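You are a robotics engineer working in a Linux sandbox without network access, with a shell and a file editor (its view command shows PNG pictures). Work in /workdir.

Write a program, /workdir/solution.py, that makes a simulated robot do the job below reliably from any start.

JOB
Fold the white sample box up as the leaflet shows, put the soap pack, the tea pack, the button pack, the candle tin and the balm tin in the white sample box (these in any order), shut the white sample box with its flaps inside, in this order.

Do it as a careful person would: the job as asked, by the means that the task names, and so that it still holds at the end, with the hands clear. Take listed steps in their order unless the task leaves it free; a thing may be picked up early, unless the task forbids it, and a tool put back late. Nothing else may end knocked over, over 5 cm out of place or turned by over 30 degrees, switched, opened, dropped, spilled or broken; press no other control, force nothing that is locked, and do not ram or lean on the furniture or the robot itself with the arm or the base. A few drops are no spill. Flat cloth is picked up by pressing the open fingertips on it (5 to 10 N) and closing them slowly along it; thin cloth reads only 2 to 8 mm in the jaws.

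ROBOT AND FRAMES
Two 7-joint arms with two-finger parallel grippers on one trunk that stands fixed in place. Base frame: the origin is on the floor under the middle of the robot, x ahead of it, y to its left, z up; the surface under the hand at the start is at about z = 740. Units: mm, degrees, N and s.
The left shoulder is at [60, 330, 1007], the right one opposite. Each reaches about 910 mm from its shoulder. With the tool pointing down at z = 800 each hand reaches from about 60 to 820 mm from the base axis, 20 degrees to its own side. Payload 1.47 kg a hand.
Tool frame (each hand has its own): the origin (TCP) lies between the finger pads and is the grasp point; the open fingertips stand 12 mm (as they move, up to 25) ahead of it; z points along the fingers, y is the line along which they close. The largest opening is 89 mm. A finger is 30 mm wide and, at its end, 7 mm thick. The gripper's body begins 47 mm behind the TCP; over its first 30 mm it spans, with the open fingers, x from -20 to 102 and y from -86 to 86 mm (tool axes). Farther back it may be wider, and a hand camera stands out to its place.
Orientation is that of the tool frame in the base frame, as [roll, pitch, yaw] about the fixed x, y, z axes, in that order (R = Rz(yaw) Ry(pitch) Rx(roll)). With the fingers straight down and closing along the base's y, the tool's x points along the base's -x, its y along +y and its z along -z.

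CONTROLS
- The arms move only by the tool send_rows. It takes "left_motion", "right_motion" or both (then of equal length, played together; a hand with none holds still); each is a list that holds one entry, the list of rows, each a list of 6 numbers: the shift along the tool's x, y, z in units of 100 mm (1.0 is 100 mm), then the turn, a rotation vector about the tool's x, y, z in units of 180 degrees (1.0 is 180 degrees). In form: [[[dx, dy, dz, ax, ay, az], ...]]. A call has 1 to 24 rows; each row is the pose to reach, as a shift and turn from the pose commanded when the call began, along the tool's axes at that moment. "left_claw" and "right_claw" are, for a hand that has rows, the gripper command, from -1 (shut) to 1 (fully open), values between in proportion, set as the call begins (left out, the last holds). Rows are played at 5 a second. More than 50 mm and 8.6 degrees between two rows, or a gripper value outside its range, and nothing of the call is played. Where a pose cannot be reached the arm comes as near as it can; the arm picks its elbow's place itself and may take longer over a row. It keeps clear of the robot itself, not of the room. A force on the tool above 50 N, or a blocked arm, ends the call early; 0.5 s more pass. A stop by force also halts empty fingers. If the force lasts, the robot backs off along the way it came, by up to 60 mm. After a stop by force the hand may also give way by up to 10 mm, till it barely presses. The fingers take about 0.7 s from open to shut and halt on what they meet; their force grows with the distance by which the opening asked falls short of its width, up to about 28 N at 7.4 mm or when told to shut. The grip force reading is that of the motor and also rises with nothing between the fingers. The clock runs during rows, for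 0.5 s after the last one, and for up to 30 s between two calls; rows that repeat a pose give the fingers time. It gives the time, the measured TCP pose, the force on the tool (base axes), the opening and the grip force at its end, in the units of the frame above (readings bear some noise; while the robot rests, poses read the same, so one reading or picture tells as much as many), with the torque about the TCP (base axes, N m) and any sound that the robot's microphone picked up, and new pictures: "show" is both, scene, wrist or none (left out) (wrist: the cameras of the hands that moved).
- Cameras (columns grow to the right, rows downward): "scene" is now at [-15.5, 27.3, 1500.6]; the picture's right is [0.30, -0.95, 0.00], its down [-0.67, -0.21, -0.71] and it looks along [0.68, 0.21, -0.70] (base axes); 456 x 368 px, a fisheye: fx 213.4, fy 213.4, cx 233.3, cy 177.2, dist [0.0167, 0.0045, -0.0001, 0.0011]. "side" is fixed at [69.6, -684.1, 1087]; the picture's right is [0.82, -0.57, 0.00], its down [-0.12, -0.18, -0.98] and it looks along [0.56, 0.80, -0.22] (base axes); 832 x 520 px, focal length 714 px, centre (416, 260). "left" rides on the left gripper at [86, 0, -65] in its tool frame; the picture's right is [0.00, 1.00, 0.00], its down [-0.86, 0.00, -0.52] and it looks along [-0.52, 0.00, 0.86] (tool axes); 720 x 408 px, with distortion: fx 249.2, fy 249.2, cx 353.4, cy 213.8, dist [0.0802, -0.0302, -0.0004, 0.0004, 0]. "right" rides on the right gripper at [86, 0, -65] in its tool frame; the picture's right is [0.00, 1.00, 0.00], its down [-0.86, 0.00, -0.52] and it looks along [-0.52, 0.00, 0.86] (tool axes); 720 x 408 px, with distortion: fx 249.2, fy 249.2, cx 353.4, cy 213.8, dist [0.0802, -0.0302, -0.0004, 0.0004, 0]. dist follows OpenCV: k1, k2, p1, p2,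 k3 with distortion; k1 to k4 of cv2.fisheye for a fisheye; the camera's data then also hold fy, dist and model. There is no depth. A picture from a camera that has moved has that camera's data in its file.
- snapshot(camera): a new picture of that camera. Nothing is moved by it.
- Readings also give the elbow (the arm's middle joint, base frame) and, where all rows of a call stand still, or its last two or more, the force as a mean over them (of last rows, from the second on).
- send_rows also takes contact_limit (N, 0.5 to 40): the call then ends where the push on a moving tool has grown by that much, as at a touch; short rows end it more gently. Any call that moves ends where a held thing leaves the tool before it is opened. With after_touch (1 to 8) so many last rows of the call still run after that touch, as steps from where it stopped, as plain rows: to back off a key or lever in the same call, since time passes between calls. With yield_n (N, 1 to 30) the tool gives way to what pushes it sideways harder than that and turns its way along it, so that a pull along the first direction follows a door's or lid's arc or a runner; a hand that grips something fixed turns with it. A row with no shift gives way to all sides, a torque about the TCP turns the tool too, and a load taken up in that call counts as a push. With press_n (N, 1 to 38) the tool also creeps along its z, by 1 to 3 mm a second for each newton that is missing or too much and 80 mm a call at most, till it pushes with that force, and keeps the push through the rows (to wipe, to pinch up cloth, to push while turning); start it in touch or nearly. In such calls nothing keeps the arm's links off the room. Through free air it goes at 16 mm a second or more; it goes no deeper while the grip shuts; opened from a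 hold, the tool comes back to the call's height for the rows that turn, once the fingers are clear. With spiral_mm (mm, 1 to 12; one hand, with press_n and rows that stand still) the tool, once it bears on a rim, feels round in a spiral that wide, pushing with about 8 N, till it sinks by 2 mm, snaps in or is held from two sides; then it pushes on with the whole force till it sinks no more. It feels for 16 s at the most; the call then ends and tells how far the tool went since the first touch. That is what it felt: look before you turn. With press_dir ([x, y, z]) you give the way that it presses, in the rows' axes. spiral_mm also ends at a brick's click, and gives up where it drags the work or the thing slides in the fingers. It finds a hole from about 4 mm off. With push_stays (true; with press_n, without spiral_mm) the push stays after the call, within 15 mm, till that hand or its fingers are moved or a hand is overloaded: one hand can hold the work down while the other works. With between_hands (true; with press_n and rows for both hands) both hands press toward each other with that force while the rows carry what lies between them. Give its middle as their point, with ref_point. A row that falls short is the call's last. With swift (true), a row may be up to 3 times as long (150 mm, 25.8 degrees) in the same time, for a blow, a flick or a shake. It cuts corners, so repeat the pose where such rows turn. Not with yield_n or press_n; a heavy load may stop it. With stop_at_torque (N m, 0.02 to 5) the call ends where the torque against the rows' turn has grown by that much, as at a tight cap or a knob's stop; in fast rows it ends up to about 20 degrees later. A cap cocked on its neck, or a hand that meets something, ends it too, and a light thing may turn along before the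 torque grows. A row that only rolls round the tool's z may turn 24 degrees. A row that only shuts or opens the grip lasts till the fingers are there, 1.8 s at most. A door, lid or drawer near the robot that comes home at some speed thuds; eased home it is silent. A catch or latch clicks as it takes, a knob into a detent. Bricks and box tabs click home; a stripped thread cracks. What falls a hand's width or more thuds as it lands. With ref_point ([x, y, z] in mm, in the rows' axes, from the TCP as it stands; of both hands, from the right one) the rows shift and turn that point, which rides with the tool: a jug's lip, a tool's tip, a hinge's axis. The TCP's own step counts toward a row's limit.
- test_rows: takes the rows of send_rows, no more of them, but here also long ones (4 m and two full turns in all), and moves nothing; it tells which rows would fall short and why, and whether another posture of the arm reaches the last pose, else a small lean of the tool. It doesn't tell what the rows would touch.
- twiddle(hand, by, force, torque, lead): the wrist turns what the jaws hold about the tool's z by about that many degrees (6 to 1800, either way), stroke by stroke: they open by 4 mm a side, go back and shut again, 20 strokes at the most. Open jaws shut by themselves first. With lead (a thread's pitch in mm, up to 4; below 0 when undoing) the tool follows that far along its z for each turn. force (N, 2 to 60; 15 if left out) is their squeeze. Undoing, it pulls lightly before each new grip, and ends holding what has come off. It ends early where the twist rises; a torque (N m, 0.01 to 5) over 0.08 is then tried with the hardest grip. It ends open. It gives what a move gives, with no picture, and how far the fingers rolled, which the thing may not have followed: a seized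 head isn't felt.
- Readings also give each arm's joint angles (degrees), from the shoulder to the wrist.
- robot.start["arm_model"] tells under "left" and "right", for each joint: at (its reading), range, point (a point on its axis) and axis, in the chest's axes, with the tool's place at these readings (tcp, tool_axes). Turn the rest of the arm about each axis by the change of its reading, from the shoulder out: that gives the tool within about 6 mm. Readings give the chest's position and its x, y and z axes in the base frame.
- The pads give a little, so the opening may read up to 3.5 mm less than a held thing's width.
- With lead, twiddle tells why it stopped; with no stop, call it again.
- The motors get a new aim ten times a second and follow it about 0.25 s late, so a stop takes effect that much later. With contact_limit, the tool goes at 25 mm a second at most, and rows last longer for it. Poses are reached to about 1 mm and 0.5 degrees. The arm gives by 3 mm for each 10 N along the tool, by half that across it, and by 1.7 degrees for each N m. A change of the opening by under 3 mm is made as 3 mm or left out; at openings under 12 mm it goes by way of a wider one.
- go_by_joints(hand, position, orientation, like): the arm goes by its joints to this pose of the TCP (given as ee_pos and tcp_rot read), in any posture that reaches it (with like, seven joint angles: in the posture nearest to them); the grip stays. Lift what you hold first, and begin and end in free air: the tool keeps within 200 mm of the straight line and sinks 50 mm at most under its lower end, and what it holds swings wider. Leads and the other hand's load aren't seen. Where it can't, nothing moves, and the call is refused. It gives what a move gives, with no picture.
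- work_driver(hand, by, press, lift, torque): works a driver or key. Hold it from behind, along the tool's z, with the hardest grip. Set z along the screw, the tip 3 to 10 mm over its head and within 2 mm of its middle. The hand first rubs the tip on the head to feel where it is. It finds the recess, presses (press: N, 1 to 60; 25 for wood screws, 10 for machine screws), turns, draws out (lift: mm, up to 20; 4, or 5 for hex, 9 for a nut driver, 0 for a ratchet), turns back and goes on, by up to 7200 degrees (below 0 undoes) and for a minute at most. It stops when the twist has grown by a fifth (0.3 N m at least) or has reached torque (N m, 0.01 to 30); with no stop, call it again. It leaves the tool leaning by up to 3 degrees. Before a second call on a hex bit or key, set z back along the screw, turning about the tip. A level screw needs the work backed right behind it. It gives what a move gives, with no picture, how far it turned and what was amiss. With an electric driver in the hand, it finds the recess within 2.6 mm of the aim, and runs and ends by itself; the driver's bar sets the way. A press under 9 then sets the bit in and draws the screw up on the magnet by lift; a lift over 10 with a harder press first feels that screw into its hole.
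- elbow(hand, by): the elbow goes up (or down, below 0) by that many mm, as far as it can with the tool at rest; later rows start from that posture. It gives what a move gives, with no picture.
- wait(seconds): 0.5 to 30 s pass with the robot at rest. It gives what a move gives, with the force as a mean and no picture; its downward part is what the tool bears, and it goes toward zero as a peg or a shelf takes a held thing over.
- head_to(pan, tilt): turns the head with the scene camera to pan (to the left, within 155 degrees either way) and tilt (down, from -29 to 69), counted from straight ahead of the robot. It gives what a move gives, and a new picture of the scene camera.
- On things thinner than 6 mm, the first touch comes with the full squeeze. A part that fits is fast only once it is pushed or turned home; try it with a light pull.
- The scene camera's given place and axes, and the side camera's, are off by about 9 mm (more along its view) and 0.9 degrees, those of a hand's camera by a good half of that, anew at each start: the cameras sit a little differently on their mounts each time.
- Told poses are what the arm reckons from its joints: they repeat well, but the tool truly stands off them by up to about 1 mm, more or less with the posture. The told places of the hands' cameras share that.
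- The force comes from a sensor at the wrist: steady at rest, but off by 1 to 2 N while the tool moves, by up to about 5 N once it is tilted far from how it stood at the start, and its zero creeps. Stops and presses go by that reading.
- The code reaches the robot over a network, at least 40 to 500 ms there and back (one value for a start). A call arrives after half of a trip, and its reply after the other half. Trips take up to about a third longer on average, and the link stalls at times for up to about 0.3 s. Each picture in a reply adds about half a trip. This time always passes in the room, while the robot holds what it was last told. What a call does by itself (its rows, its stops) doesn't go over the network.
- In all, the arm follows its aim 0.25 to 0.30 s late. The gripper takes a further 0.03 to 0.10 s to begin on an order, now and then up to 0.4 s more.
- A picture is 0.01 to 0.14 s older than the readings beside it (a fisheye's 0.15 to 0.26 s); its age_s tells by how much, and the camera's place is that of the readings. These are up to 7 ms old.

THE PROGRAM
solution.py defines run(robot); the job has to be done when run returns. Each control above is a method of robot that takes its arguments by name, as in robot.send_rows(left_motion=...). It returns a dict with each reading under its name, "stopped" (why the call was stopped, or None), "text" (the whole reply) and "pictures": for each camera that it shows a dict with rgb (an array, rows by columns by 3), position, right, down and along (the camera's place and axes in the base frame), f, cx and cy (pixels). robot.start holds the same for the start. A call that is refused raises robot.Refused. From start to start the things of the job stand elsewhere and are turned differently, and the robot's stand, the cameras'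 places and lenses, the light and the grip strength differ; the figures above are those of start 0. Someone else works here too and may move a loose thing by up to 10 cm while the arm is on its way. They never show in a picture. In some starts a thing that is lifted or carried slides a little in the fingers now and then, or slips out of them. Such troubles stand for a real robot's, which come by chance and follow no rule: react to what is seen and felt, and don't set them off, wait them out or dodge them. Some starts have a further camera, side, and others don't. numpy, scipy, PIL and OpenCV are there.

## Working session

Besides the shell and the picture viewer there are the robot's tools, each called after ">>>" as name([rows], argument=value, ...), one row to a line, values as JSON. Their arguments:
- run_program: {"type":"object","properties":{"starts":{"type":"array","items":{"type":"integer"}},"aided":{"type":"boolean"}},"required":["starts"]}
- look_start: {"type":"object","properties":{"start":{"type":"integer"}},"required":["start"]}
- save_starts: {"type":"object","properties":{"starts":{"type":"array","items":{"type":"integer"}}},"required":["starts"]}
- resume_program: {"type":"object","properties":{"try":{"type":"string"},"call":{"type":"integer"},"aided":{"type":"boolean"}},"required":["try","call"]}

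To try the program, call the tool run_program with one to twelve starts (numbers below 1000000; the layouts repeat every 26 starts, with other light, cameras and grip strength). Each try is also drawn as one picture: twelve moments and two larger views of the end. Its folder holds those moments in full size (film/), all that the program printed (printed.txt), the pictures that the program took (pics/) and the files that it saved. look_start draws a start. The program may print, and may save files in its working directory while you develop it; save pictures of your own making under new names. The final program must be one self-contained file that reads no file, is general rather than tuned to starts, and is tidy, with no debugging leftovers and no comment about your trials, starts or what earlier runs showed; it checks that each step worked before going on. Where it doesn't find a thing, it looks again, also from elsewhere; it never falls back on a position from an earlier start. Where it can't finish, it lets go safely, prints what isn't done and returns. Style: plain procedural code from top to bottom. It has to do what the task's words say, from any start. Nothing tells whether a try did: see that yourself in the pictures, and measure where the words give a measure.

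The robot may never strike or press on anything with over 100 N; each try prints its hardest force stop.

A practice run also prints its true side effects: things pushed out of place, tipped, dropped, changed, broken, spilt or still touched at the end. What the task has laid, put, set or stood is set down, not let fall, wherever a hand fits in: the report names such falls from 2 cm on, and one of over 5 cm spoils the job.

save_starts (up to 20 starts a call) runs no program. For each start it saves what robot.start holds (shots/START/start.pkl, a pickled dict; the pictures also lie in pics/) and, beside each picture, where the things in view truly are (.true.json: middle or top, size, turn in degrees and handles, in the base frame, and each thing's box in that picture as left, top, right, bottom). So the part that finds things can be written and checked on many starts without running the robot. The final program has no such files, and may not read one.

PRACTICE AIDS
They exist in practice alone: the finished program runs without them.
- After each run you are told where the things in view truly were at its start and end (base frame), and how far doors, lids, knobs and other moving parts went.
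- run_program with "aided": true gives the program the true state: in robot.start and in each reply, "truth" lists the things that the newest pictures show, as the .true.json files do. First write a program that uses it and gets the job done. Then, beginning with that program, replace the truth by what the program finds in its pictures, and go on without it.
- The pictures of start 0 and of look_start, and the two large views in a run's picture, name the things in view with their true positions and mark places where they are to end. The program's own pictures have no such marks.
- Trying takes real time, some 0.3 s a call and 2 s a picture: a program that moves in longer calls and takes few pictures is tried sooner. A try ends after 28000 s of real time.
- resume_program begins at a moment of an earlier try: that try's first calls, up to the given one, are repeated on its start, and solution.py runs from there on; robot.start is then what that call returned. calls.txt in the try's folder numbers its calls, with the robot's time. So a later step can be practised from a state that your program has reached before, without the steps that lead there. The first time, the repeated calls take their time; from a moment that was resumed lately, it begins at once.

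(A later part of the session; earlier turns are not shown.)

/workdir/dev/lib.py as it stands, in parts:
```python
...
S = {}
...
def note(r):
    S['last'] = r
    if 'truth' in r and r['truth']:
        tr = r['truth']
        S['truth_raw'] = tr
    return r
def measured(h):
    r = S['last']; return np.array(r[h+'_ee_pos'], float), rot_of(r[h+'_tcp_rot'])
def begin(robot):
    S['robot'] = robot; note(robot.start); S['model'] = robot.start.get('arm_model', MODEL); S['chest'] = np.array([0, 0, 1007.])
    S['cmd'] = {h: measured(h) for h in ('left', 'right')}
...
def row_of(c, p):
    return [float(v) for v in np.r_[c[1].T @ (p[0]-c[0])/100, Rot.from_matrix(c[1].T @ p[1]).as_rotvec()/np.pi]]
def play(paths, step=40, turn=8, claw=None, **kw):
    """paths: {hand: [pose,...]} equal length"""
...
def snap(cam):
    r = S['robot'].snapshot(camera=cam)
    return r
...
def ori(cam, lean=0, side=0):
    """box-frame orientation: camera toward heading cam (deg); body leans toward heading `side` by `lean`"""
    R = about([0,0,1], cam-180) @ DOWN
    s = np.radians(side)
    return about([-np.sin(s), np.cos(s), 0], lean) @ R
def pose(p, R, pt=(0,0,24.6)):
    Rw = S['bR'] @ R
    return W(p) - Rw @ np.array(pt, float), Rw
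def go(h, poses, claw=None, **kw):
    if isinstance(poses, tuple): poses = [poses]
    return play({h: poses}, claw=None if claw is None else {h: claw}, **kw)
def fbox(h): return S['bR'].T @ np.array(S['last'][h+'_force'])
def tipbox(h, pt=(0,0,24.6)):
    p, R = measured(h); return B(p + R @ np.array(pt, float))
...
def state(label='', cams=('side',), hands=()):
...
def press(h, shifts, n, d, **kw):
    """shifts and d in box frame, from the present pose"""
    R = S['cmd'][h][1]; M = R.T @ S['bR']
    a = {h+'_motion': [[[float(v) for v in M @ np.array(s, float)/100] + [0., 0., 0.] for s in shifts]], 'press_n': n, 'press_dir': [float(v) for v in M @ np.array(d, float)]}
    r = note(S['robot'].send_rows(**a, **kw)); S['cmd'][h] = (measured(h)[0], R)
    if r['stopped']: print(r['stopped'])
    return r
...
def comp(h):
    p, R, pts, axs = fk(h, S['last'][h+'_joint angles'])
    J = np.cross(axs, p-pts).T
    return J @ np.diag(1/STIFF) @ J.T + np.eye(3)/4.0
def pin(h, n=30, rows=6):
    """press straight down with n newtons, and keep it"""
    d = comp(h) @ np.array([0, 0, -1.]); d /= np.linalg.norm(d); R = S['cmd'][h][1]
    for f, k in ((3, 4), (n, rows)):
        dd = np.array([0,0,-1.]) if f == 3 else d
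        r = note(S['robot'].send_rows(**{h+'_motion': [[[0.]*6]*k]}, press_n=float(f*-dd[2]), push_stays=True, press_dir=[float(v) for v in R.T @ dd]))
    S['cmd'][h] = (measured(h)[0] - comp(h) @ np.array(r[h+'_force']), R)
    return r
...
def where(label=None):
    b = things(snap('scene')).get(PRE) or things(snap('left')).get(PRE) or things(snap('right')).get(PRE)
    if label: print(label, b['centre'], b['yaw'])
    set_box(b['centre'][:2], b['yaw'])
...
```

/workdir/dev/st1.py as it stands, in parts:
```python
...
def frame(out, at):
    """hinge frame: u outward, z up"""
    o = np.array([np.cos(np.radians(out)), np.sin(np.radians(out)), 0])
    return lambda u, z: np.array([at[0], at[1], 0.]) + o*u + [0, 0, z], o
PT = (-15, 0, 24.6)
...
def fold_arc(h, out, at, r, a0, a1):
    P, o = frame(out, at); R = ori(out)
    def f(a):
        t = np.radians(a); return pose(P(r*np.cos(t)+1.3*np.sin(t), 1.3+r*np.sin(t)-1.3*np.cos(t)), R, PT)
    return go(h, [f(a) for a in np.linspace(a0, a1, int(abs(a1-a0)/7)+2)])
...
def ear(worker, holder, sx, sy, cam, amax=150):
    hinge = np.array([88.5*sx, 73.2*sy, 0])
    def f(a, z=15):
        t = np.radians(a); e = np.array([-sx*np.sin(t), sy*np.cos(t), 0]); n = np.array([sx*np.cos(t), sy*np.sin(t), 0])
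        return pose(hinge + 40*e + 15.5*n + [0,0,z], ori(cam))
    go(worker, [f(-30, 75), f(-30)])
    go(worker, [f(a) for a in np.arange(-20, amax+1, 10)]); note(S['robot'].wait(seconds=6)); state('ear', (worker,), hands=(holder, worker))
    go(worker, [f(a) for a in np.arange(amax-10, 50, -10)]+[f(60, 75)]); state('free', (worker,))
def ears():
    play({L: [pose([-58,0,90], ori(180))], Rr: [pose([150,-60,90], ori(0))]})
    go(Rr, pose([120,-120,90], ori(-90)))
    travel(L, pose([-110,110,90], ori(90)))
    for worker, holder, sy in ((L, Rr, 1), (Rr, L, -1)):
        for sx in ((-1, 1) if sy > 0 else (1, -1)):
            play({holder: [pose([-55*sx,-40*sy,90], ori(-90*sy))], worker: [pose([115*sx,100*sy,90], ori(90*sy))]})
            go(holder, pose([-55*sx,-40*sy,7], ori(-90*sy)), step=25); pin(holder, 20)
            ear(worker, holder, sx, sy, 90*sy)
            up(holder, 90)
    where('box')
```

>>> resume_program(try="019_start4", call=103, aided=true)

```text
start 4: the program ran to its end; ended at 285 s after 27 calls; force stops 0; side effects: sample box is still touched; picture: runs/020_start4/film.png
truly, at the start (base frame, mm): white sample box middle [613.0, 259.0, 741.0], turned -2.0 degrees; soap pack middle [567.0, -116.0, 749.0], turned -28.0 degrees; white sample box inside top [613.0, 260.0, 743.0], turned -2.0 degrees; tea pack middle [455.0, -172.0, 749.0], turned 81.0 degrees; button pack middle [583.0, -210.0, 748.0], turned -110.0 degrees; candle tin middle [657.0, -116.0, 749.0], turned 23.0 degrees; balm tin middle [656.0, -7.0, 749.0], turned 13.0 degrees; white sample box left front ear middle [497.0, 159.0, 741.0], turned to -0.0 degrees (shut 90.0, open 0.0); white sample box left side middle [500.0, 262.0, 741.0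], turned to -0.0 degrees (shut 90.0, open 0.0); white sample box left back ear middle [503.0, 364.0, 741.0], turned to 0.0 degrees (shut 90.0, open 0.0); white sample box front wall middle [610.0, 156.0, 741.0], turned to -0.0 degrees (shut 90.0, open 0.0); white sample box wall top middle [609.0, 126.0, 741.0], turned to -0.0 degrees (shut 90.0, open 0.0); white sample box inner wall middle [608.0, 96.0, 741.0], turned to -0.0 degrees (shut 90.0, open 0.0); white sample box back wall middle [616.0, 362.0, 741.0], turned to -0.0 degrees (shut 90.0, open 0.0); white sample box left lid wing middle [516.0, 466.0, 741.0], turned to 0.0 degrees (shut 90.0, open 0.0)
truly, at the end (base frame, mm): white sample box middle [457.0, 106.0, 741.0], turned -10.0 degrees; soap pack middle [567.0, -116.0, 749.0], turned -28.0 degrees; white sample box inside top [457.0, 108.0, 743.0], turned -10.0 degrees; tea pack middle [455.0, -172.0, 749.0], turned 81.0 degrees; button pack middle [583.0, -210.0, 748.0], turned -110.0 degrees; candle tin middle [657.0, -116.0, 749.0], turned 23.0 degrees; balm tin middle [656.0, -7.0, 749.0], turned 13.0 degrees; white sample box back wall middle [475.0, 208.0, 741.0], turned to 0.2 degrees (shut 90.0, open 0.0); white sample box right back ear middle [533.0, 169.0, 774.0], turned to 87.3 degrees (shut 90.0, open 0.0); white sample box left back ear middle [407.0, 191.0, 774.0], turned to 87.1 degrees (shut 90.0, open 0.0); white sample box left front ear middle [381.0, 44.0, 774.0], turned to 86.8 degrees (shut 90.0, open 0.0); white sample box right front ear middle [508.0, 23.0, 774.0], turned to 88.6 degrees (shut 90.0, open 0.0); white sample box right side middle [548.0, 90.0, 767.0], turned to 76.6 degrees (shut 90.0, open 0.0); white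 sample box left side middle [366.0, 123.0, 767.0], turned to 76.6 degrees (shut 90.0, open 0.0); white sample box front wall middle [439.0, 5.0, 742.0], turned to 0.2 degrees (shut 90.0, open 0.0); white sample box wall top middle [434.0, -25.0, 742.0], turned to 0.3 degrees (shut 90.0, open 0.0)
truly, parts that move: white sample box left front ear turns from 90 (shut) to 0 (open) degrees: -0 at the start, -0 to 147.4 on the way, 86.8 at the end; white sample box left side turns from 90 (shut) to 0 (open) degrees: -0 at the start, -0 to 78.7 on the way, 76.6 at the end; white sample box left back ear turns from 90 (shut) to 0 (open) degrees: 0 at the start, -0.1 to 147.8 on the way, 87.1 at the end; white sample box front wall turns from 90 (shut) to 0 (open) degrees: -0 at the start, -0 to 0.2 on the way, 0.2 at the end; white sample box wall top turns from 90 (shut) to 0 (open) degrees: -0 at the start, -0 to 0.3 on the way, 0.3 at the end; white sample box inner wall turns from 90 (shut) to 0 (open) degrees: -0 at the start, -0 to 0.5 on the way, 0.5 at the end; white sample box back wall turns from 90 (shut) to 0 (open) degrees: -0 at the start, -0 to 0.2 on the way, 0.2 at the end; white sample box left lid wing turns from 90 (shut) to 0 (open) degrees: 0 at the start, 0 to 0.1 on the way, 0.1 at the end
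box [457.0, 107.0, 741.0] -10.0
  lift [   0.4 -192.6   -0.1] [   0.3 -188.1   -0.5] [  -0.3 -131.7   79.4] [0. 0. 0.]
lifted | LS=77 RS=77 LF=87 LB=87 RB=87 | box [0. 0. 1.] 0 tilt 0 ?RF,LID,LW,RW,FL l [ 0.9 44.6  2.1] F[-2.2  0.7 28.7] r [  -0.3 -146.7   79.4] F[0. 0. 0.]
60 | LS=77 RS=77 LF=87 LB=87 RB=87 | box [0. 0. 1.] 0 tilt 0 ?RF,LID,LW,RW,FL r [   0.3 -148.7   83.3] F[-0.2  0.2 -0.1]
75 | LS=77 RS=77 LF=87 RF=89 LB=87 RB=87 | box [0. 0. 1.] 0 tilt 0 ?IW,LID,LW,RW,FL r [  -0.3 -121.8   93.8] F[-0.2  0.2  0.1]
90 | LS=77 RS=77 LF=87 RF=89 LB=87 RB=87 | box [0. 0. 1.] 0 tilt 0 ?IW,LID,LW,RW,FL r [  0.  -92.3  98.4] F[-0.1  0.1  0.2]
15 | LS=77 RS=77 LF=87 RF=89 LB=87 RB=87 | box [0. 0. 1.] 0 tilt 0 ?IW,LID,LW,RW,FL r [ -0.1 -80.8  97.4] F[-0.2  0.1  0.1]
30 | LS=77 RS=77 LF=87 RF=89 LB=87 RB=87 | box [0. 0. 1.] 0 tilt 0 ?IW,LID,LW,RW,FL r [ -0.4 -70.1  93.4] F[-0.1 -0.2  0.6]
45 | LS=77 RS=77 LF=87 RF=89 LB=87 RB=87 | box [0. 0. 1.] 0 tilt 0 ?IW,LID,LW,RW,FL r [ -0.2 -61.7  86.6] F[-0.   0.1  0.2]
60 | LS=77 RS=77 LF=87 RF=89 LB=87 RB=87 | box [0. 0. 1.] 0 tilt 0 ?IW,LID,LW,RW,FL r [  0.  -53.8  77.9] F[-0.   0.2  0.1]
75 | LS=77 RS=77 LF=87 RF=89 LB=87 RB=87 | box [ 0. -1.  1.] 0 tilt 0 ?IW,LID,LW,RW,FL r [ -0.5 -49.6  68.9] F[-0.2  0.3  0.2]
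SHORT right 12.3 0.1 [51.4, 24.4, -7.1, 108.1, 4.0, 47.8, 142.1] ['left_still pressing with: 24.7', 'right hand out of reach, approached as far as the arm can: row 1 (row 1: the arm would meet the other arm; short by 3.0 mm and 0.0 degrees)']
```

```bash
cd /workdir/dev; cat > e1.py <<'EOF'
def run(robot):
    begin(robot); where('box')
    RL = ori(90, 20, 90); pl = (15,0,24.6)
    play({L: [pose([0,25,90], RL, pl)], Rr: [pose([0,-200,75], ori(-90), PT)]})
    go(L, pose([0,25,7], RL, pl), step=25); pin(L, 28)
    P, o = frame(-90, (0,-76.5)); R = ori(-90); h = Rr
    for n, dz in ((8, 1.5), (11, 1.5), (11, 4)):
        go(h, pose(P(116, 30), R, PT), step=20); go(h, pose(P(116, 4), R, PT), step=20)
        press(h, [(0,0,0)]*5, 3, (0,0,-1)); print(tipbox(h, PT), fbox(h))
        press(h, [(0,0,0)]*6, n, -o); print(tipbox(h, PT), fbox(h))
        for k in range(3):
            press(h, [(0,0,dz*(i+1)) for i in range(3)], n, -o); T = state((n, dz), ('right',), hands=(Rr,))
            if abs(fbox(h)[1]) < 2: break
        else: break
    snap('side')
EOF
cat lib.py st1.py e1.py > ../solution.py
```

```text
(no output)
```

>>> resume_program(try="019_start4", call=103, aided=true)

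```text
start 4: the program ran to its end; ended at 270 s after 16 calls; force stops 0; side effects: sample box is still touched; sample box inner is still touched; picture: runs/021_start4/film.png
truly, at the start (base frame, mm): white sample box middle [613.0, 259.0, 741.0], turned -2.0 degrees; soap pack middle [567.0, -116.0, 749.0], turned -28.0 degrees; white sample box inside top [613.0, 260.0, 743.0], turned -2.0 degrees; tea pack middle [455.0, -172.0, 749.0], turned 81.0 degrees; button pack middle [583.0, -210.0, 748.0], turned -110.0 degrees; candle tin middle [657.0, -116.0, 749.0], turned 23.0 degrees; balm tin middle [656.0, -7.0, 749.0], turned 13.0 degrees; white sample box left front ear middle [497.0, 159.0, 741.0], turned to -0.0 degrees (shut 90.0, open 0.0); white sample box left side middle [500.0, 262.0, 741.0], turned to -0.0 degrees (shut 90.0, open 0.0); white sample box left back ear middle [503.0, 364.0, 741.0], turned to 0.0 degrees (shut 90.0, open 0.0); white sample box front wall middle [610.0, 156.0, 741.0], turned to -0.0 degrees (shut 90.0, open 0.0); white sample box wall top middle [609.0, 126.0, 741.0], turned to -0.0 degrees (shut 90.0, open 0.0); white sample box inner wall middle [608.0, 96.0, 741.0], turned to -0.0 degrees (shut 90.0, open 0.0); white sample box back wall middle [616.0, 362.0, 741.0], turned to -0.0 degrees (shut 90.0, open 0.0); white sample box left lid wing middle [516.0, 466.0, 741.0], turned to 0.0 degrees (shut 90.0, open 0.0)
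truly, at the end (base frame, mm): white sample box middle [457.0, 107.0, 741.0], turned -10.0 degrees; soap pack middle [567.0, -116.0, 749.0], turned -28.0 degrees; white sample box inside top [457.0, 109.0, 743.0], turned -10.0 degrees; tea pack middle [455.0, -172.0, 749.0], turned 81.0 degrees; button pack middle [583.0, -210.0, 748.0], turned -110.0 degrees; candle tin middle [657.0, -116.0, 749.0], turned 23.0 degrees; balm tin middle [656.0, -7.0, 749.0], turned 13.0 degrees; white sample box inner wall middle [429.0, -53.0, 748.0], turned to 1.5 degrees (shut 90.0, open 0.0); white sample box wall top middle [434.0, -24.0, 745.0], turned to 1.9 degrees (shut 90.0, open 0.0); white sample box right back ear middle [533.0, 169.0, 774.0], turned to 87.3 degrees (shut 90.0, open 0.0); white sample box left back ear middle [407.0, 192.0, 774.0], turned to 87.1 degrees (shut 90.0, open 0.0); white sample box back wall middle [475.0, 209.0, 741.0], turned to 0.1 degrees (shut 90.0, open 0.0); white sample box right side middle [548.0, 91.0, 767.0], turned to 76.6 degrees (shut 90.0, open 0.0); white sample box left side middle [366.0, 123.0, 767.0], turned to 76.6 degrees (shut 90.0, open 0.0); white sample box front wall middle [439.0, 5.0, 743.0], turned to 3.1 degrees (shut 90.0, open 0.0); white sample box left front ear middle [381.0, 44.0, 774.0], turned to 86.9 degrees (shut 90.0, open 0.0)
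truly, parts that move: white sample box left front ear turns from 90 (shut) to 0 (open) degrees: -0 at the start, -0 to 86.9 on the way, 86.9 at the end; white sample box left side turns from 90 (shut) to 0 (open) degrees: -0 at the start, -0 to 76.6 on the way, 76.6 at the end; white sample box left back ear turns from 90 (shut) to 0 (open) degrees: 0 at the start, 0 to 87.1 on the way, 87.1 at the end; white sample box front wall turns from 90 (shut) to 0 (open) degrees: -0 at the start, -0 to 3.1 on the way, 3.1 at the end; white sample box wall top turns from 90 (shut) to 0 (open) degrees: -0 at the start, -0 to 1.9 on the way, 1.9 at the end; white sample box inner wall turns from 90 (shut) to 0 (open) degrees: -0 at the start, -0 to 1.5 on the way, 1.5 at the end; white sample box back wall turns from 90 (shut) to 0 (open) degrees: -0 at the start, -0 to 0.1 on the way, 0.1 at the end; white sample box left lid wing turns from 90 (shut) to 0 (open) degrees: 0 at the start, 0 to 0 on the way, 0 at the end
box [457.0, 107.0, 741.0] -10.0
[   0.5 -192.2   -0.2] [-0.5 -0.4  2.9]
[  -0.1 -187.9   -0.4] [-1.  -8.7  6.3]
(8, 1.5) | LS=77 RS=77 RF=89 LB=87 RB=87 FW=1 | box [0. 0. 1.] 0 tilt 0 ?LF,LID,LW,RW,FL r [  -0.1 -202.8    1.3] F[ 1.  -5.9 -0.1]
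(8, 1.5) | LS=77 RS=77 RF=89 LB=87 RB=87 FW=2 WT=1 | box [0. 0. 1.] 0 tilt 0 ?LF,LID,LW,RW,FL r [  -0.1 -202.6    5. ] F[ 0.2 -7.8  0. ]
(8, 1.5) | LS=77 RS=77 RF=89 LB=87 RB=87 FW=3 WT=2 IW=2 | box [0. 0. 1.] 0 tilt 0 ?LF,LID,LW,RW,FL r [  -0.3 -202.1    9. ] F[ 0.1 -7.6  0.1]
```

```bash
cd /workdir/dev; cat >> st1.py <<'EOF'
def edge_lift2(h, out, at, length, n, top, log=False):
    P, o = frame(out, at); R = ori(out)
    go(h, pose(P(length+4, 4), R, PT), step=20)
    press(h, [(0,0,0)]*5, 3, (0,0,-1))
    press(h, [(0,0,0)]*6, n, -o)
    zs = np.r_[0, 1.5, 3, 4.5, 6.5, 9, np.arange(12, top+1, 3.5)]
    path = np.array([-o*(length-np.sqrt(length**2-max(z-2,0)**2)) + [0,0,z] for z in zs])
    m = 6 if log else 24
    for i in range(0, len(path)-1, m):
        press(h, path[i+1:i+1+m]-path[i], n, -o)
        if log: state('lift', (h,), hands=(h,))
EOF
cat > e1.py <<'EOF'
def run(robot):
    begin(robot); where('box')
    RL = ori(90, 20, 90); pl = (15,0,24.6)
    play({L: [pose([0,25,90], RL, pl)], Rr: [pose([0,-200,75], ori(-90), PT)]})
    go(L, pose([0,25,7], RL, pl), step=25); pin(L, 28)
    edge_lift2(Rr, -90, (0,-76.5), 112, 8, 80, True)
    R = ori(-90)
    for a in (60, 75, 90):
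        t = np.radians(a)
        go(Rr, pose([0, -77.8-112*np.cos(t)+8, 112*np.sin(t)-16], R, PT), step=8); state(a, ('right',), hands=(Rr,))
    for a in (30, 45, 60, 75, 90, 105):
        t = np.radians(a)
        go(Rr, pose([0, -76.5+44*np.sin(t)-1.3*np.cos(t), 54.5+44*np.cos(t)+1.3*np.sin(t)], R, PT), step=6); state(a, ('right',), hands=(Rr,))
    snap('side')
EOF
cat lib.py st1.py e1.py > ../solution.py
```

```text
(no output)
```

>>> resume_program(try="019_start4", call=103, aided=true)

```text
start 4: the program ran to its end; ended at 295 s after 37 calls; force stops 0; side effects: sample box is still touched; picture: runs/022_start4/film.png
truly, at the start (base frame, mm): white sample box middle [613.0, 259.0, 741.0], turned -2.0 degrees; soap pack middle [567.0, -116.0, 749.0], turned -28.0 degrees; white sample box inside top [613.0, 260.0, 743.0], turned -2.0 degrees; tea pack middle [455.0, -172.0, 749.0], turned 81.0 degrees; button pack middle [583.0, -210.0, 748.0], turned -110.0 degrees; candle tin middle [657.0, -116.0, 749.0], turned 23.0 degrees; balm tin middle [656.0, -7.0, 749.0], turned 13.0 degrees; white sample box left front ear middle [497.0, 159.0, 741.0], turned to -0.0 degrees (shut 90.0, open 0.0); white sample box left side middle [500.0, 262.0, 741.0], turned to -0.0 degrees (shut 90.0, open 0.0); white sample box left back ear middle [503.0, 364.0, 741.0], turned to 0.0 degrees (shut 90.0, open 0.0); white sample box front wall middle [610.0, 156.0, 741.0], turned to -0.0 degrees (shut 90.0, open 0.0); white sample box wall top middle [609.0, 126.0, 741.0], turned to -0.0 degrees (shut 90.0, open 0.0); white sample box inner wall middle [608.0, 96.0, 741.0], turned to -0.0 degrees (shut 90.0, open 0.0); white sample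 box back wall middle [616.0, 362.0, 741.0], turned to -0.0 degrees (shut 90.0, open 0.0); white sample box left lid wing middle [516.0, 466.0, 741.0], turned to 0.0 degrees (shut 90.0, open 0.0)
truly, at the end (base frame, mm): white sample box middle [457.0, 107.0, 741.0], turned -10.0 degrees; soap pack middle [567.0, -116.0, 749.0], turned -28.0 degrees; white sample box inside top [457.0, 109.0, 743.0], turned -10.0 degrees; tea pack middle [455.0, -172.0, 749.0], turned 81.0 degrees; button pack middle [583.0, -210.0, 748.0], turned -110.0 degrees; candle tin middle [657.0, -116.0, 749.0], turned 23.0 degrees; balm tin middle [656.0, -7.0, 749.0], turned 13.0 degrees; white sample box left front ear middle [381.0, 45.0, 774.0], turned to 86.9 degrees (shut 90.0, open 0.0); white sample box right front ear middle [507.0, 23.0, 774.0], turned to 88.6 degrees (shut 90.0, open 0.0); white sample box right back ear middle [533.0, 169.0, 774.0], turned to 87.3 degrees (shut 90.0, open 0.0); white sample box left back ear middle [407.0, 192.0, 774.0], turned to 87.1 degrees (shut 90.0, open 0.0); white sample box front wall middle [439.0, 5.0, 742.0], turned to 0.9 degrees (shut 90.0, open 0.0); white sample box back wall middle [475.0, 209.0, 741.0], turned to 0.2 degrees (shut 90.0, open 0.0); white sample box right side middle [548.0, 91.0, 767.0], turned to 76.6 degrees (shut 90.0, open 0.0); white sample box left side middle [366.0, 123.0, 767.0], turned to 76.5 degrees (shut 90.0, open 0.0); white sample box wall top middle [434.0, -24.0, 742.0], turned to -0.9 degrees (shut 90.0, open 0.0)
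truly, parts that move: white sample box left front ear turns from 90 (shut) to 0 (open) degrees: -0 at the start, -0 to 86.9 on the way, 86.9 at the end; white sample box left side turns from 90 (shut) to 0 (open) degrees: -0 at the start, -0 to 76.6 on the way, 76.5 at the end; white sample box left back ear turns from 90 (shut) to 0 (open) degrees: 0 at the start, 0 to 87.1 on the way, 87.1 at the end; white sample box front wall turns from 90 (shut) to 0 (open) degrees: -0 at the start, -0 to 8.4 on the way, 0.9 at the end; white sample box wall top turns from 90 (shut) to 0 (open) degrees: -0 at the start, -0.9 to 7.5 on the way, -0.9 at the end; white sample box inner wall turns from 90 (shut) to 0 (open) degrees: -0 at the start, -0.8 to 6.8 on the way, -0.8 at the end; white sample box back wall turns from 90 (shut) to 0 (open) degrees: -0 at the start, -0 to 0.2 on the way, 0.2 at the end; white sample box left lid wing turns from 90 (shut) to 0 (open) degrees: 0 at the start, 0 to 0 on the way, 0 at the end
box [457.0, 107.0, 741.0] -10.0
lift | LS=77 RS=77 RF=89 LB=87 RB=87 FW=3 WT=1 IW=1 | box [0. 0. 1.] 0 tilt 0 ?LF,LID,LW,RW,FL r [  -0.3 -202.4    7.3] F[ 1.4 -8.1  0. ]
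lift | LS=77 RS=77 RF=89 LB=87 RB=87 FW=8 WT=8 IW=7 | box [0. 0. 1.] 0 tilt 0 ?LF,LID,LW,RW,FL r [  -0.4 -197.9   29.2] F[-0.  -7.2  1.2]
lift | LS=77 RS=77 RF=89 LB=87 RB=87 FW=1 WT=-1 IW=-1 | box [0. 0. 1.] 0 tilt 0 ?LF,LID,LW,RW,FL r [  -0.4 -185.1   52.3] F[ 0.5  0.2 -0.1]
lift | LS=77 RS=77 RF=89 LB=87 RB=87 FW=1 WT=-1 IW=-1 | box [0. 0. 1.] 0 tilt 0 ?LF,LID,LW,RW,FL r [  -0.5 -150.    73.3] F[0.1 0.  0.3]
lift | LS=77 RS=77 RF=89 LB=87 RB=87 FW=1 WT=-1 IW=-1 | box [0. 0. 1.] 0 tilt 0 ?LF,LID,LW,RW,FL r [   0.3 -143.8   77.3] F[-0.   0.1  0.2]
60 | LS=77 RS=77 RF=89 LB=87 RB=87 FW=1 WT=-1 IW=-1 | box [0. 0. 1.] 0 tilt 0 ?LF,LID,LW,RW,FL r [  -0.7 -140.8   80.5] F[-0.1  0.2  0.2]
75 | LS=77 RS=77 LF=87 RF=89 LB=87 RB=87 FW=1 WT=-1 | box [0. 0. 1.] 0 tilt 0 ?IW,LID,LW,RW,FL r [  -0.1 -113.8   91.9] F[-0.1 -0.   0.2]
90 | LS=77 RS=77 LF=87 RF=89 LB=87 RB=87 FW=1 WT=-1 | box [0. 0. 1.] 0 tilt 0 ?IW,LID,LW,RW,FL r [ -0.8 -84.6  95.9] F[0.1 0.1 0.2]
30 | LS=77 RS=77 LF=87 RF=89 LB=87 RB=87 FW=1 WT=-1 | box [0. 0. 1.] 0 tilt 0 ?IW,LID,LW,RW,FL r [ -0.6 -70.1  93.6] F[-0.2  0.1  0.5]
45 | LS=77 RS=77 LF=87 RF=89 LB=87 RB=87 FW=1 WT=-1 | box [0. 0. 1.] 0 tilt 0 ?IW,LID,LW,RW,FL r [ -1.2 -60.7  86.6] F[-0.1 -0.   0.3]
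60 | LS=76 RS=77 LF=87 RF=89 LB=87 RB=87 FW=1 WT=-1 | box [0. 0. 1.] 0 tilt 0 ?IW,LID,LW,RW,FL r [ -0.3 -53.8  78.6] F[-0.1  0.3  0.4]
75 | LS=76 RS=77 LF=87 RF=89 LB=87 RB=87 FW=1 WT=-1 | box [0. 0. 1.] 0 tilt 0 ?IW,LID,LW,RW,FL r [ -0.9 -48.9  67.5] F[-0.2  0.5  0.3]
90 | LS=76 RS=77 LF=87 RF=89 LB=87 RB=87 FW=1 WT=-1 | box [0. 0. 1.] 0 tilt 0 ?IW,LID,LW,RW,FL r [ -0.9 -47.2  55.8] F[-0.2  0.4  0.4]
105 | LS=76 RS=77 LF=87 RF=89 LB=87 RB=87 FW=1 WT=-1 | box [0. 0. 1.] 0 tilt 0 ?IW,LID,LW,RW,FL r [ -0.8 -48.5  44.2] F[-0.4 -1.5  1.6]
```

```bash
cd /workdir/dev; cat >> st1.py <<'EOF'
def press_path(h, poses, n, d, **kw):
    """poses as from the first one, which stands for the present pose"""
    R = S['cmd'][h][1]
    r = note(S['robot'].send_rows(**{h+'_motion': [[row_of(poses[0], p) for p in poses[1:]]]}, press_n=n, press_dir=[float(v) for v in R.T @ S['bR'] @ np.array(d, float)], **kw))
    S['cmd'][h] = (measured(h)[0] - comp(h) @ np.array(r[h+'_force']), R @ poses[0][1].T @ poses[-1][1])
    if r['stopped']: print(r['stopped'])
    return r
def scoop(h, out, at, length, n, lean=28):
    P, o = frame(out, at); R = ori(out)
    go(h, pose(P(length+4, 4), R, PT), step=20)
    press(h, [(0,0,0)]*5, 3, (0,0,-1))
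    press(h, [(0,0,0)]*6, n, -o)
    zs = [0, 1.5, 3, 4.5, 6.5, 9, 11.5, 14, 16, 18, 19, 20, 21, 22, 22, 22, 22, 22]
    ls = [0, 0, 0, 0, 0, 0, 0, .1, .25, .4, .55, .7, .85, 1, 1, 1, 1, 1]
    us = [0, 0, 0, 0, 0, 0, 0, 0, 0, 0, 0, .5, 1, 2, 3, 4, 5, 6]
    press_path(h, [pose(P(np.sqrt(length**2-max(z-2,0)**2)-u, z), ori(out, lean*l, out), PT) for z, l, u in zip(zs, ls, us)], n, -o)
EOF
cat > e1.py <<'EOF'
def run(robot):
    begin(robot); where('box')
    RL = ori(90, 20, 90); pl = (15,0,24.6)
    play({L: [pose([0,25,90], RL, pl)], Rr: [pose([0,-200,75], ori(-90), PT)]})
    go(L, pose([0,25,7], RL, pl), step=25); pin(L, 28)
    scoop(Rr, -90, (0,-76.5), 112, 8); state('scoop', ('right',), hands=(Rr,)); print(tipbox(Rr, PT))
    if fbox(Rr)[1] > -1: return
    R = ori(-90, 28, -90)
    for a in (30, 45, 60, 75, 90):
        t = np.radians(a)
        go(Rr, pose([0, -77.8-94*np.cos(t), 94*np.sin(t)], R, PT), step=8); state(a, ('right',), hands=(Rr,))
    for a in (30, 45, 60, 75, 90, 105):
        t = np.radians(a)
        go(Rr, pose([0, -76.5+44*np.sin(t)-1.3*np.cos(t), 54.5+44*np.cos(t)+1.3*np.sin(t)], ori(-90, 28*(1-a/105), -90), PT), step=6); state(a, ('right',), hands=(Rr,))
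    snap('side')
EOF
cat lib.py st1.py e1.py > ../solution.py
```

```text
(no output)
```

>>> resume_program(try="019_start4", call=103, aided=true)

```text
start 4: the program ran to its end; ended at 293 s after 33 calls; force stops 0; side effects: sample box is still touched; sample box inner is still touched; picture: runs/023_start4/film.png
truly, at the start (base frame, mm): white sample box middle [613.0, 259.0, 741.0], turned -2.0 degrees; soap pack middle [567.0, -116.0, 749.0], turned -28.0 degrees; white sample box inside top [613.0, 260.0, 743.0], turned -2.0 degrees; tea pack middle [455.0, -172.0, 749.0], turned 81.0 degrees; button pack middle [583.0, -210.0, 748.0], turned -110.0 degrees; candle tin middle [657.0, -116.0, 749.0], turned 23.0 degrees; balm tin middle [656.0, -7.0, 749.0], turned 13.0 degrees; white sample box left front ear middle [497.0, 159.0, 741.0], turned to -0.0 degrees (shut 90.0, open 0.0); white sample box left side middle [500.0, 262.0, 741.0], turned to -0.0 degrees (shut 90.0, open 0.0); white sample box left back ear middle [503.0, 364.0, 741.0], turned to 0.0 degrees (shut 90.0, open 0.0); white sample box front wall middle [610.0, 156.0, 741.0], turned to -0.0 degrees (shut 90.0, open 0.0); white sample box wall top middle [609.0, 126.0, 741.0], turned to -0.0 degrees (shut 90.0, open 0.0); white sample box inner wall middle [608.0, 96.0, 741.0], turned to -0.0 degrees (shut 90.0, open 0.0); white sample box back wall middle [616.0, 362.0, 741.0], turned to -0.0 degrees (shut 90.0, open 0.0); white sample box left lid wing middle [516.0, 466.0, 741.0], turned to 0.0 degrees (shut 90.0, open 0.0)
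truly, at the end (base frame, mm): white sample box middle [458.0, 109.0, 741.0], turned -10.0 degrees; soap pack middle [567.0, -116.0, 749.0], turned -28.0 degrees; white sample box inside top [458.0, 110.0, 743.0], turned -10.0 degrees; tea pack middle [455.0, -172.0, 749.0], turned 81.0 degrees; button pack middle [583.0, -210.0, 748.0], turned -110.0 degrees; candle tin middle [657.0, -116.0, 749.0], turned 23.0 degrees; balm tin middle [656.0, -7.0, 749.0], turned 13.0 degrees; white sample box inner wall middle [451.0, 67.0, 801.0], turned to 60.5 degrees (shut 90.0, open 0.0); white sample box wall top middle [446.0, 39.0, 797.0], turned to 23.4 degrees (shut 90.0, open 0.0); white sample box front wall middle [445.0, 35.0, 768.0], turned to 94.7 degrees (shut 90.0, open 0.0); white sample box right back ear middle [533.0, 171.0, 773.0], turned to 87.3 degrees (shut 90.0, open 0.0); white sample box left back ear middle [409.0, 193.0, 773.0], turned to 87.1 degrees (shut 90.0, open 0.0); white sample box left front ear middle [383.0, 59.0, 773.0], turned to 111.5 degrees (shut 90.0, open 0.0); white sample box right front ear middle [511.0, 36.0, 773.0], turned to 111.5 degrees (shut 90.0, open 0.0); white sample box back wall middle [476.0, 210.0, 741.0], turned to 0.3 degrees (shut 90.0, open 0.0); white sample box right side middle [549.0, 93.0, 768.0], turned to 78.0 degrees (shut 90.0, open 0.0)
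truly, parts that move: white sample box left front ear turns from 90 (shut) to 0 (open) degrees: -0 at the start, -0 to 111.5 on the way, 111.5 at the end; white sample box left side turns from 90 (shut) to 0 (open) degrees: -0 at the start, -0 to 76.6 on the way, 76.5 at the end; white sample box left back ear turns from 90 (shut) to 0 (open) degrees: 0 at the start, 0 to 87.1 on the way, 87.1 at the end; white sample box front wall turns from 90 (shut) to 0 (open) degrees: -0 at the start, -0 to 94.8 on the way, 94.7 at the end; white sample box wall top turns from 90 (shut) to 0 (open) degrees: -0 at the start, -0 to 24.4 on the way, 23.4 at the end; white sample box inner wall turns from 90 (shut) to 0 (open) degrees: -0 at the start, -0 to 61.3 on the way, 60.5 at the end; white sample box back wall turns from 90 (shut) to 0 (open) degrees: -0 at the start, -0 to 0.3 on the way, 0.3 at the end; white sample box left lid wing turns from 90 (shut) to 0 (open) degrees: 0 at the start, 0 to 0 on the way, 0 at the end
box [457.0, 107.0, 741.0] -10.0
scoop | LS=77 RS=77 RF=89 LB=87 RB=87 WT=11 IW=11 | box [1. 2. 1.] 0 tilt 0 ?LF,LID,LW,RW,FL r [   0.6 -194.3   12.1] F[ -0.5 -13.2   3.2]
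[   0.8 -181.    19. ]
30 | LS=77 RS=77 RF=89 LB=87 RB=87 FW=12 WT=11 IW=32 | box [1. 2. 1.] 0 tilt 0 ?LF,LID,LW,RW,FL r [  -0.1 -171.8   40.1] F[ 0.2 -2.3  0.2]
45 | LS=77 RS=77 RF=89 LB=87 RB=87 FW=27 WT=12 IW=31 | box [1. 2. 1.] 0 tilt 0 ?LF,LID,LW,RW,FL r [   0.1 -156.3   59.6] F[ 0.5 -1.5 -0.6]
60 | LS=77 RS=77 RF=89 LB=87 RB=87 FW=43 WT=11 IW=29 | box [1. 2. 1.] 0 tilt 0 ?LF,LID,LW,RW,FL r [   0.1 -137.4   75. ] F[ 0.9 -1.4 -0.2]
75 | LS=77 RS=77 LF=87 LB=87 RB=87 FW=59 WT=10 IW=28 | box [1. 2. 1.] 0 tilt 0 ?RF,LID,LW,RW,FL r [   0.3 -113.9   84.4] F[ 0.5 -1.6  0.5]
90 | LS=77 RS=77 LF=87 LB=87 RB=87 FW=76 WT=9 IW=26 | box [1. 2. 1.] 0 tilt 0 ?RF,LID,LW,RW,FL r [ -0.3 -90.2  87.5] F[ 0.3 -1.1  0.9]
30 | LS=77 RS=77 LF=91 LB=87 RB=87 FW=90 WT=8 IW=24 | box [1. 2. 1.] 0 tilt 0 ?RF,LID,LW,RW,FL r [  0.3 -69.2  88.3] F[-0.5 -1.5  0.2]
45 | LS=76 RS=76 LF=101 LB=87 RB=87 FW=93 WT=12 IW=30 | box [1. 2. 1.] 0 tilt 0 ?RF,LID,LW,RW,FL r [  0.1 -59.6  83.8] F[-0.2 -1.3  2.5]
60 | RS=76 LF=108 RF=108 LB=87 RB=87 FW=94 WT=17 IW=39 | box [1. 2. 1.] 0 tilt 0 ?LS,LID,LW,RW,FL r [  0.3 -52.4  76.6] F[-0.  -1.5  3.8]
75 | RS=76 LF=108 RF=108 LB=87 RB=87 FW=94 WT=24 IW=47 | box [1. 2. 1.] 0 tilt 0 ?LS,LID,LW,RW,FL r [  0.3 -47.5  68. ] F[ 0.7 -0.6  3.8]
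90 | RS=76 LF=109 RF=109 LB=87 RB=87 FW=95 WT=23 IW=54 | box [1. 2. 1.] 0 tilt 0 ?LS,LID,LW,RW,FL r [  0.3 -46.5  66. ] F[-5.4 -9.9 18.2]
105 | RS=77 LF=111 RF=111 LB=87 RB=87 FW=95 WT=22 IW=60 | box [1. 2. 1.] 0 tilt 0 ?LS,LID,LW,RW,FL r [  0.3 -45.9  63. ] F[ -9.4 -14.6  32.3]
```

```bash
cd /workdir; cat runs/015_start16/printed.txt | cut -c1-170; echo; sed -n '/^def run/,$p' runs/015_start16/solution.py; cat runs/016_start16/printed.txt | cut -c1-150 | head -12
```

```text
after 126 | LS=66 | box [0. 0. 1.] 0 tilt 0 ?IW,LID,LW,RW,FL r [-164.9    0.4   39.3] F[ 0.1 -0.3  0.5]
30 s later | LS=66 | box [0. 0. 1.] 0 tilt 0 ?IW,LID,LW,RW,FL 
126 | LS=126 | box [0. 0. 1.] 0 tilt 0 ?IW,LID,LW,RW,FL r [-78.2  -0.1  35.7] F[-2.9  0.5  0.7]
[-2.7  0.1  0.8]
   free | LS=75 | box [0. 0. 1.] 0 tilt 0 ?IW,LID,LW,RW,FL r [-164.8    0.1   38.3] F[ 0.3 -0.1  0.3]
   10 s | LS=75 | box [-1. -0.  1.] 0 tilt 0 ?IW,LID,LW,RW,FL 
140 | LS=138 LF=-6 LB=-6 | box [-1. -0.  1.] 0 tilt 0 ?IW,LID,LW,RW,FL r [-71.6  -0.2  30.9] F[-5.5  1.4  3.6]
   free | LS=78 LF=-1 LB=-1 | box [-1. -0.  1.] 0 tilt 0 ?IW,LID,LW,RW,FL r [-164.9    0.3   38.2] F[0.2 0.1 0.2]
   10 s | LS=78 LF=-1 LB=-1 | box [-1. -0.  1.] 0 tilt 0 ?IW,LID,LW,RW,FL 
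155 | LS=147 LF=-27 LB=-27 | box [0. 0. 1.] 0 tilt 0 ?IW,LID,LW,RW,FL r [-67.   -0.6  25.6] F[-12.3   2.9  11.4]
   free | LS=83 LF=-11 LB=-11 | box [0. 0. 1.] 0 tilt 0 ?IW,LID,LW,RW,FL r [-165.     0.4   38. ] F[-0.3 -0.2  0. ]
   10 s | LS=83 LF=-11 LB=-11 | box [0. 0. 1.] 0 tilt 0 ?IW,LID,LW,RW,FL 
170 | LS=160 LF=-74 LB=-74 | box [ 0. -1.  1.] 0 tilt 0 ?IW,LID,LW,RW,FL r [-61.7  -1.   16.9] F[-11.1   3.3  12.7]
   free | LS=89 LF=-36 LB=-36 | box [ 0. -1.  1.] 0 tilt 0 ?IW,LID,LW,RW,FL r [-165.     0.5   38.7] F[ 0.  -0.3  0.1]
   10 s | LS=89 LF=-36 LB=-36 | box [ 0. -1.  1.] 0 tilt 0 ?IW,LID,LW,RW,FL 
170 | LS=160 LF=-76 LB=-76 | box [ 0. -1.  1.] 0 tilt 0 ?IW,LID,LW,RW,FL r [-61.6  -0.7  16.3] F[-11.5   3.4  13.2]
[-9.9  2.5 12.4]
   free | LS=96 LF=-44 LB=-44 | box [ 1. -2.  1.] 0 tilt 0 ?IW,LID,LW,RW,FL r [-165.4    0.2   38.3] F[ 0.1 -0.2 -0.3]
   10 s | LS=96 LF=-44 LB=-44 | box [ 1. -2.  1.] 0 tilt 0 ?IW,LID,LW,RW,FL 

def run(robot):
    begin(robot); set_box([526,228], 71)
    L, Rr = 'left', 'right'
    RR = ori(180, 0); pt = (-15,0,24.6)
    def free(label):
        go(Rr, pose(tipbox(Rr, pt)*[0,0,1]+[-150,0,0], RR, pt), step=10); state(label, ('right',), hands=(Rr,))
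    free('after 126')
    robot.wait(seconds=30); state('30 s later', ('right',))
    R2 = ori(180, 30, 180)
    def at(a):
        t = np.radians(a); return pose([-86.5-42*np.cos(t)-1.3*np.sin(t), 0, 1.3+42*np.sin(t)-1.3*np.cos(t)], R2, (0 if a > 140 else -15,0,24.6)) if 0 else pose([-86.5-42*np.cos(t)-1.3*np.sin(t), 0, 1.3+42*np.sin(t)-1.3*np.cos(t)], R2, pt if a <= 120 else (15,0,24.6) if 0 else pt)
    R2 = ori(180, 0)
    def at(a):
        t = np.radians(a); return pose([-86.5-42*np.cos(t)-1.3*np.sin(t), 0, 1.3+42*np.sin(t)-1.3*np.cos(t)], R2, pt)
    for a, dwell in ((126, 20), (140, 0), (155, 0), (170, 0), (170, 20)):
        go(Rr, [at(b) for b in np.arange(70, a+1, 7)]+[at(a)]); state(a, ('right',), hands=(Rr,))
        if dwell: note(robot.wait(seconds=dwell)); print(fbox(Rr))
        go(Rr, [at(b) for b in np.arange(a, 60, -7)]); free('   free')
        robot.wait(seconds=10); state('   10 s', ('right',))
132 | LS=132 | box [0. 0. 1.] 0 tilt 0 ?LID,LW,RW,FL r [-74.6   0.4  33.7] F[-2.7  0.4  1.8]
0 [-2.7  0.4  1.8]
   free | LS=71 | box [0. 0. 1.] 0 tilt 0 ?LID,LW,RW,FL r [-165.1    1.    38.3] F[-0.   0.1  0.2]
132 | LS=132 | box [0. 0. 1.] 0 tilt 0 ?LID,LW,RW,FL r [-74.8  -0.1  33.5] F[-2.6  0.3  1.4]
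10 [-1.8  0.4  1.4]
   free | LS=78 | box [0. 0. 1.] 0 tilt 0 ?LID,LW,RW,FL r [-164.7    0.5   38.2] F[ 0.2 -0.3  0.2]
132 | LS=132 | box [0. 0. 1.] 0 tilt 0 ?LID,LW,RW,FL r [-74.6   0.2  33.6] F[-1.8  0.1  1.3]
30 [-1.5 -0.6  1.5]
   free | LS=78 | box [0. 0. 1.] 0 tilt 0 ?LID,LW,RW,FL r [-165.5    0.5   37.5] F[0.  0.  0.2]
132 | LS=132 | box [0. 0. 1.] 0 tilt 0 ?LID,LW,RW,FL r [-75.    0.1  34. ] F[-2.1 -0.6  1.3]
60 [-1.3 -0.6  2. ]
   free | LS=78 | box [-1. -0.  1.] 0 tilt 0 ?LID,LW,RW,FL r [-164.9    0.9   38. ] F[-0.1 -0.4  0.2]
```

```bash
cd /workdir/dev; python3 - <<'EOF'
s=open('st1.py').read()
s=s.replace("ear(worker, holder, sx, sy, 90*sy)","ear(worker, holder, sx, sy, 90*sy, 150 if sy > 0 else 140)")
s+='''
def front():
    RL = ori(90, 20, 90); pl = (15,0,24.6)
    play({L: [pose([0,25,90], RL, pl)], Rr: [pose([0,-200,75], ori(-90), PT)]})
    go(L, pose([0,25,7], RL, pl), step=25); pin(L, 28)
    scoop(Rr, -90, (0,-76.5), 112, 8); state('scoop', ('right',), hands=(Rr,))
    if fbox(Rr)[1] > -1: raise SystemExit
    R = ori(-90, 28, -90)
    go(Rr, [pose([0, -77.8-94*np.cos(t), 94*np.sin(t)], R, PT) for t in np.radians(np.arange(20, 91, 10))], step=8); state('up', ('right',), hands=(Rr,))
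    for a in (30, 45, 60, 75, 90, 105):
        t = np.radians(a)
        go(Rr, pose([0, -76.5+44*np.sin(t)-1.3*np.cos(t), 54.5+44*np.cos(t)+1.3*np.sin(t)], ori(-90, 28*(1-a/105), -90), PT), step=6); state(a, ('right',), hands=(Rr,))
        if np.linalg.norm(fbox(Rr)) > 15: break
    snap('side')
'''
open('st1.py','w').write(s)
EOF
cat > e1.py <<'EOF'
def run(robot):
    begin(robot); where('box')
    for worker, holder, s in ((Rr, L, 1), (L, Rr, -1)):
        out = 0 if s > 0 else 180
        P, o = frame(out, (86.5*s, 0))
        play({holder: [pose([-58*s,0,75], ori(out+180))], worker: [pose(P(30, 75), ori(out), PT)]})
        play({holder: [pose([-58*s,0,7], ori(out+180))], worker: [pose(P(30, 36), ori(out), PT)]}, step=25)
        pin(holder, 25)
        fold_arc(worker, out, (86.5*s, 0), 42, 60, 153); state('over', (worker,), hands=(holder, worker)); note(S['robot'].wait(seconds=10)); state('over', (worker,), hands=(holder, worker))
        fold_arc(worker, out, (86.5*s, 0), 42, 153, 60); state('free', (worker,), hands=(holder, worker))
        play({holder: [pose([-58*s,0,75], ori(out+180))], worker: [pose(P(45, 75), ori(out), PT)]}, step=25)
        where('box')
    play({L: [pose([-58,0,90], ori(180))], Rr: [pose([150,-60,90], ori(0))]})
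    ears()
    front()
EOF
cat lib.py st1.py e1.py > ../solution.py
```

```text
(no output)
```

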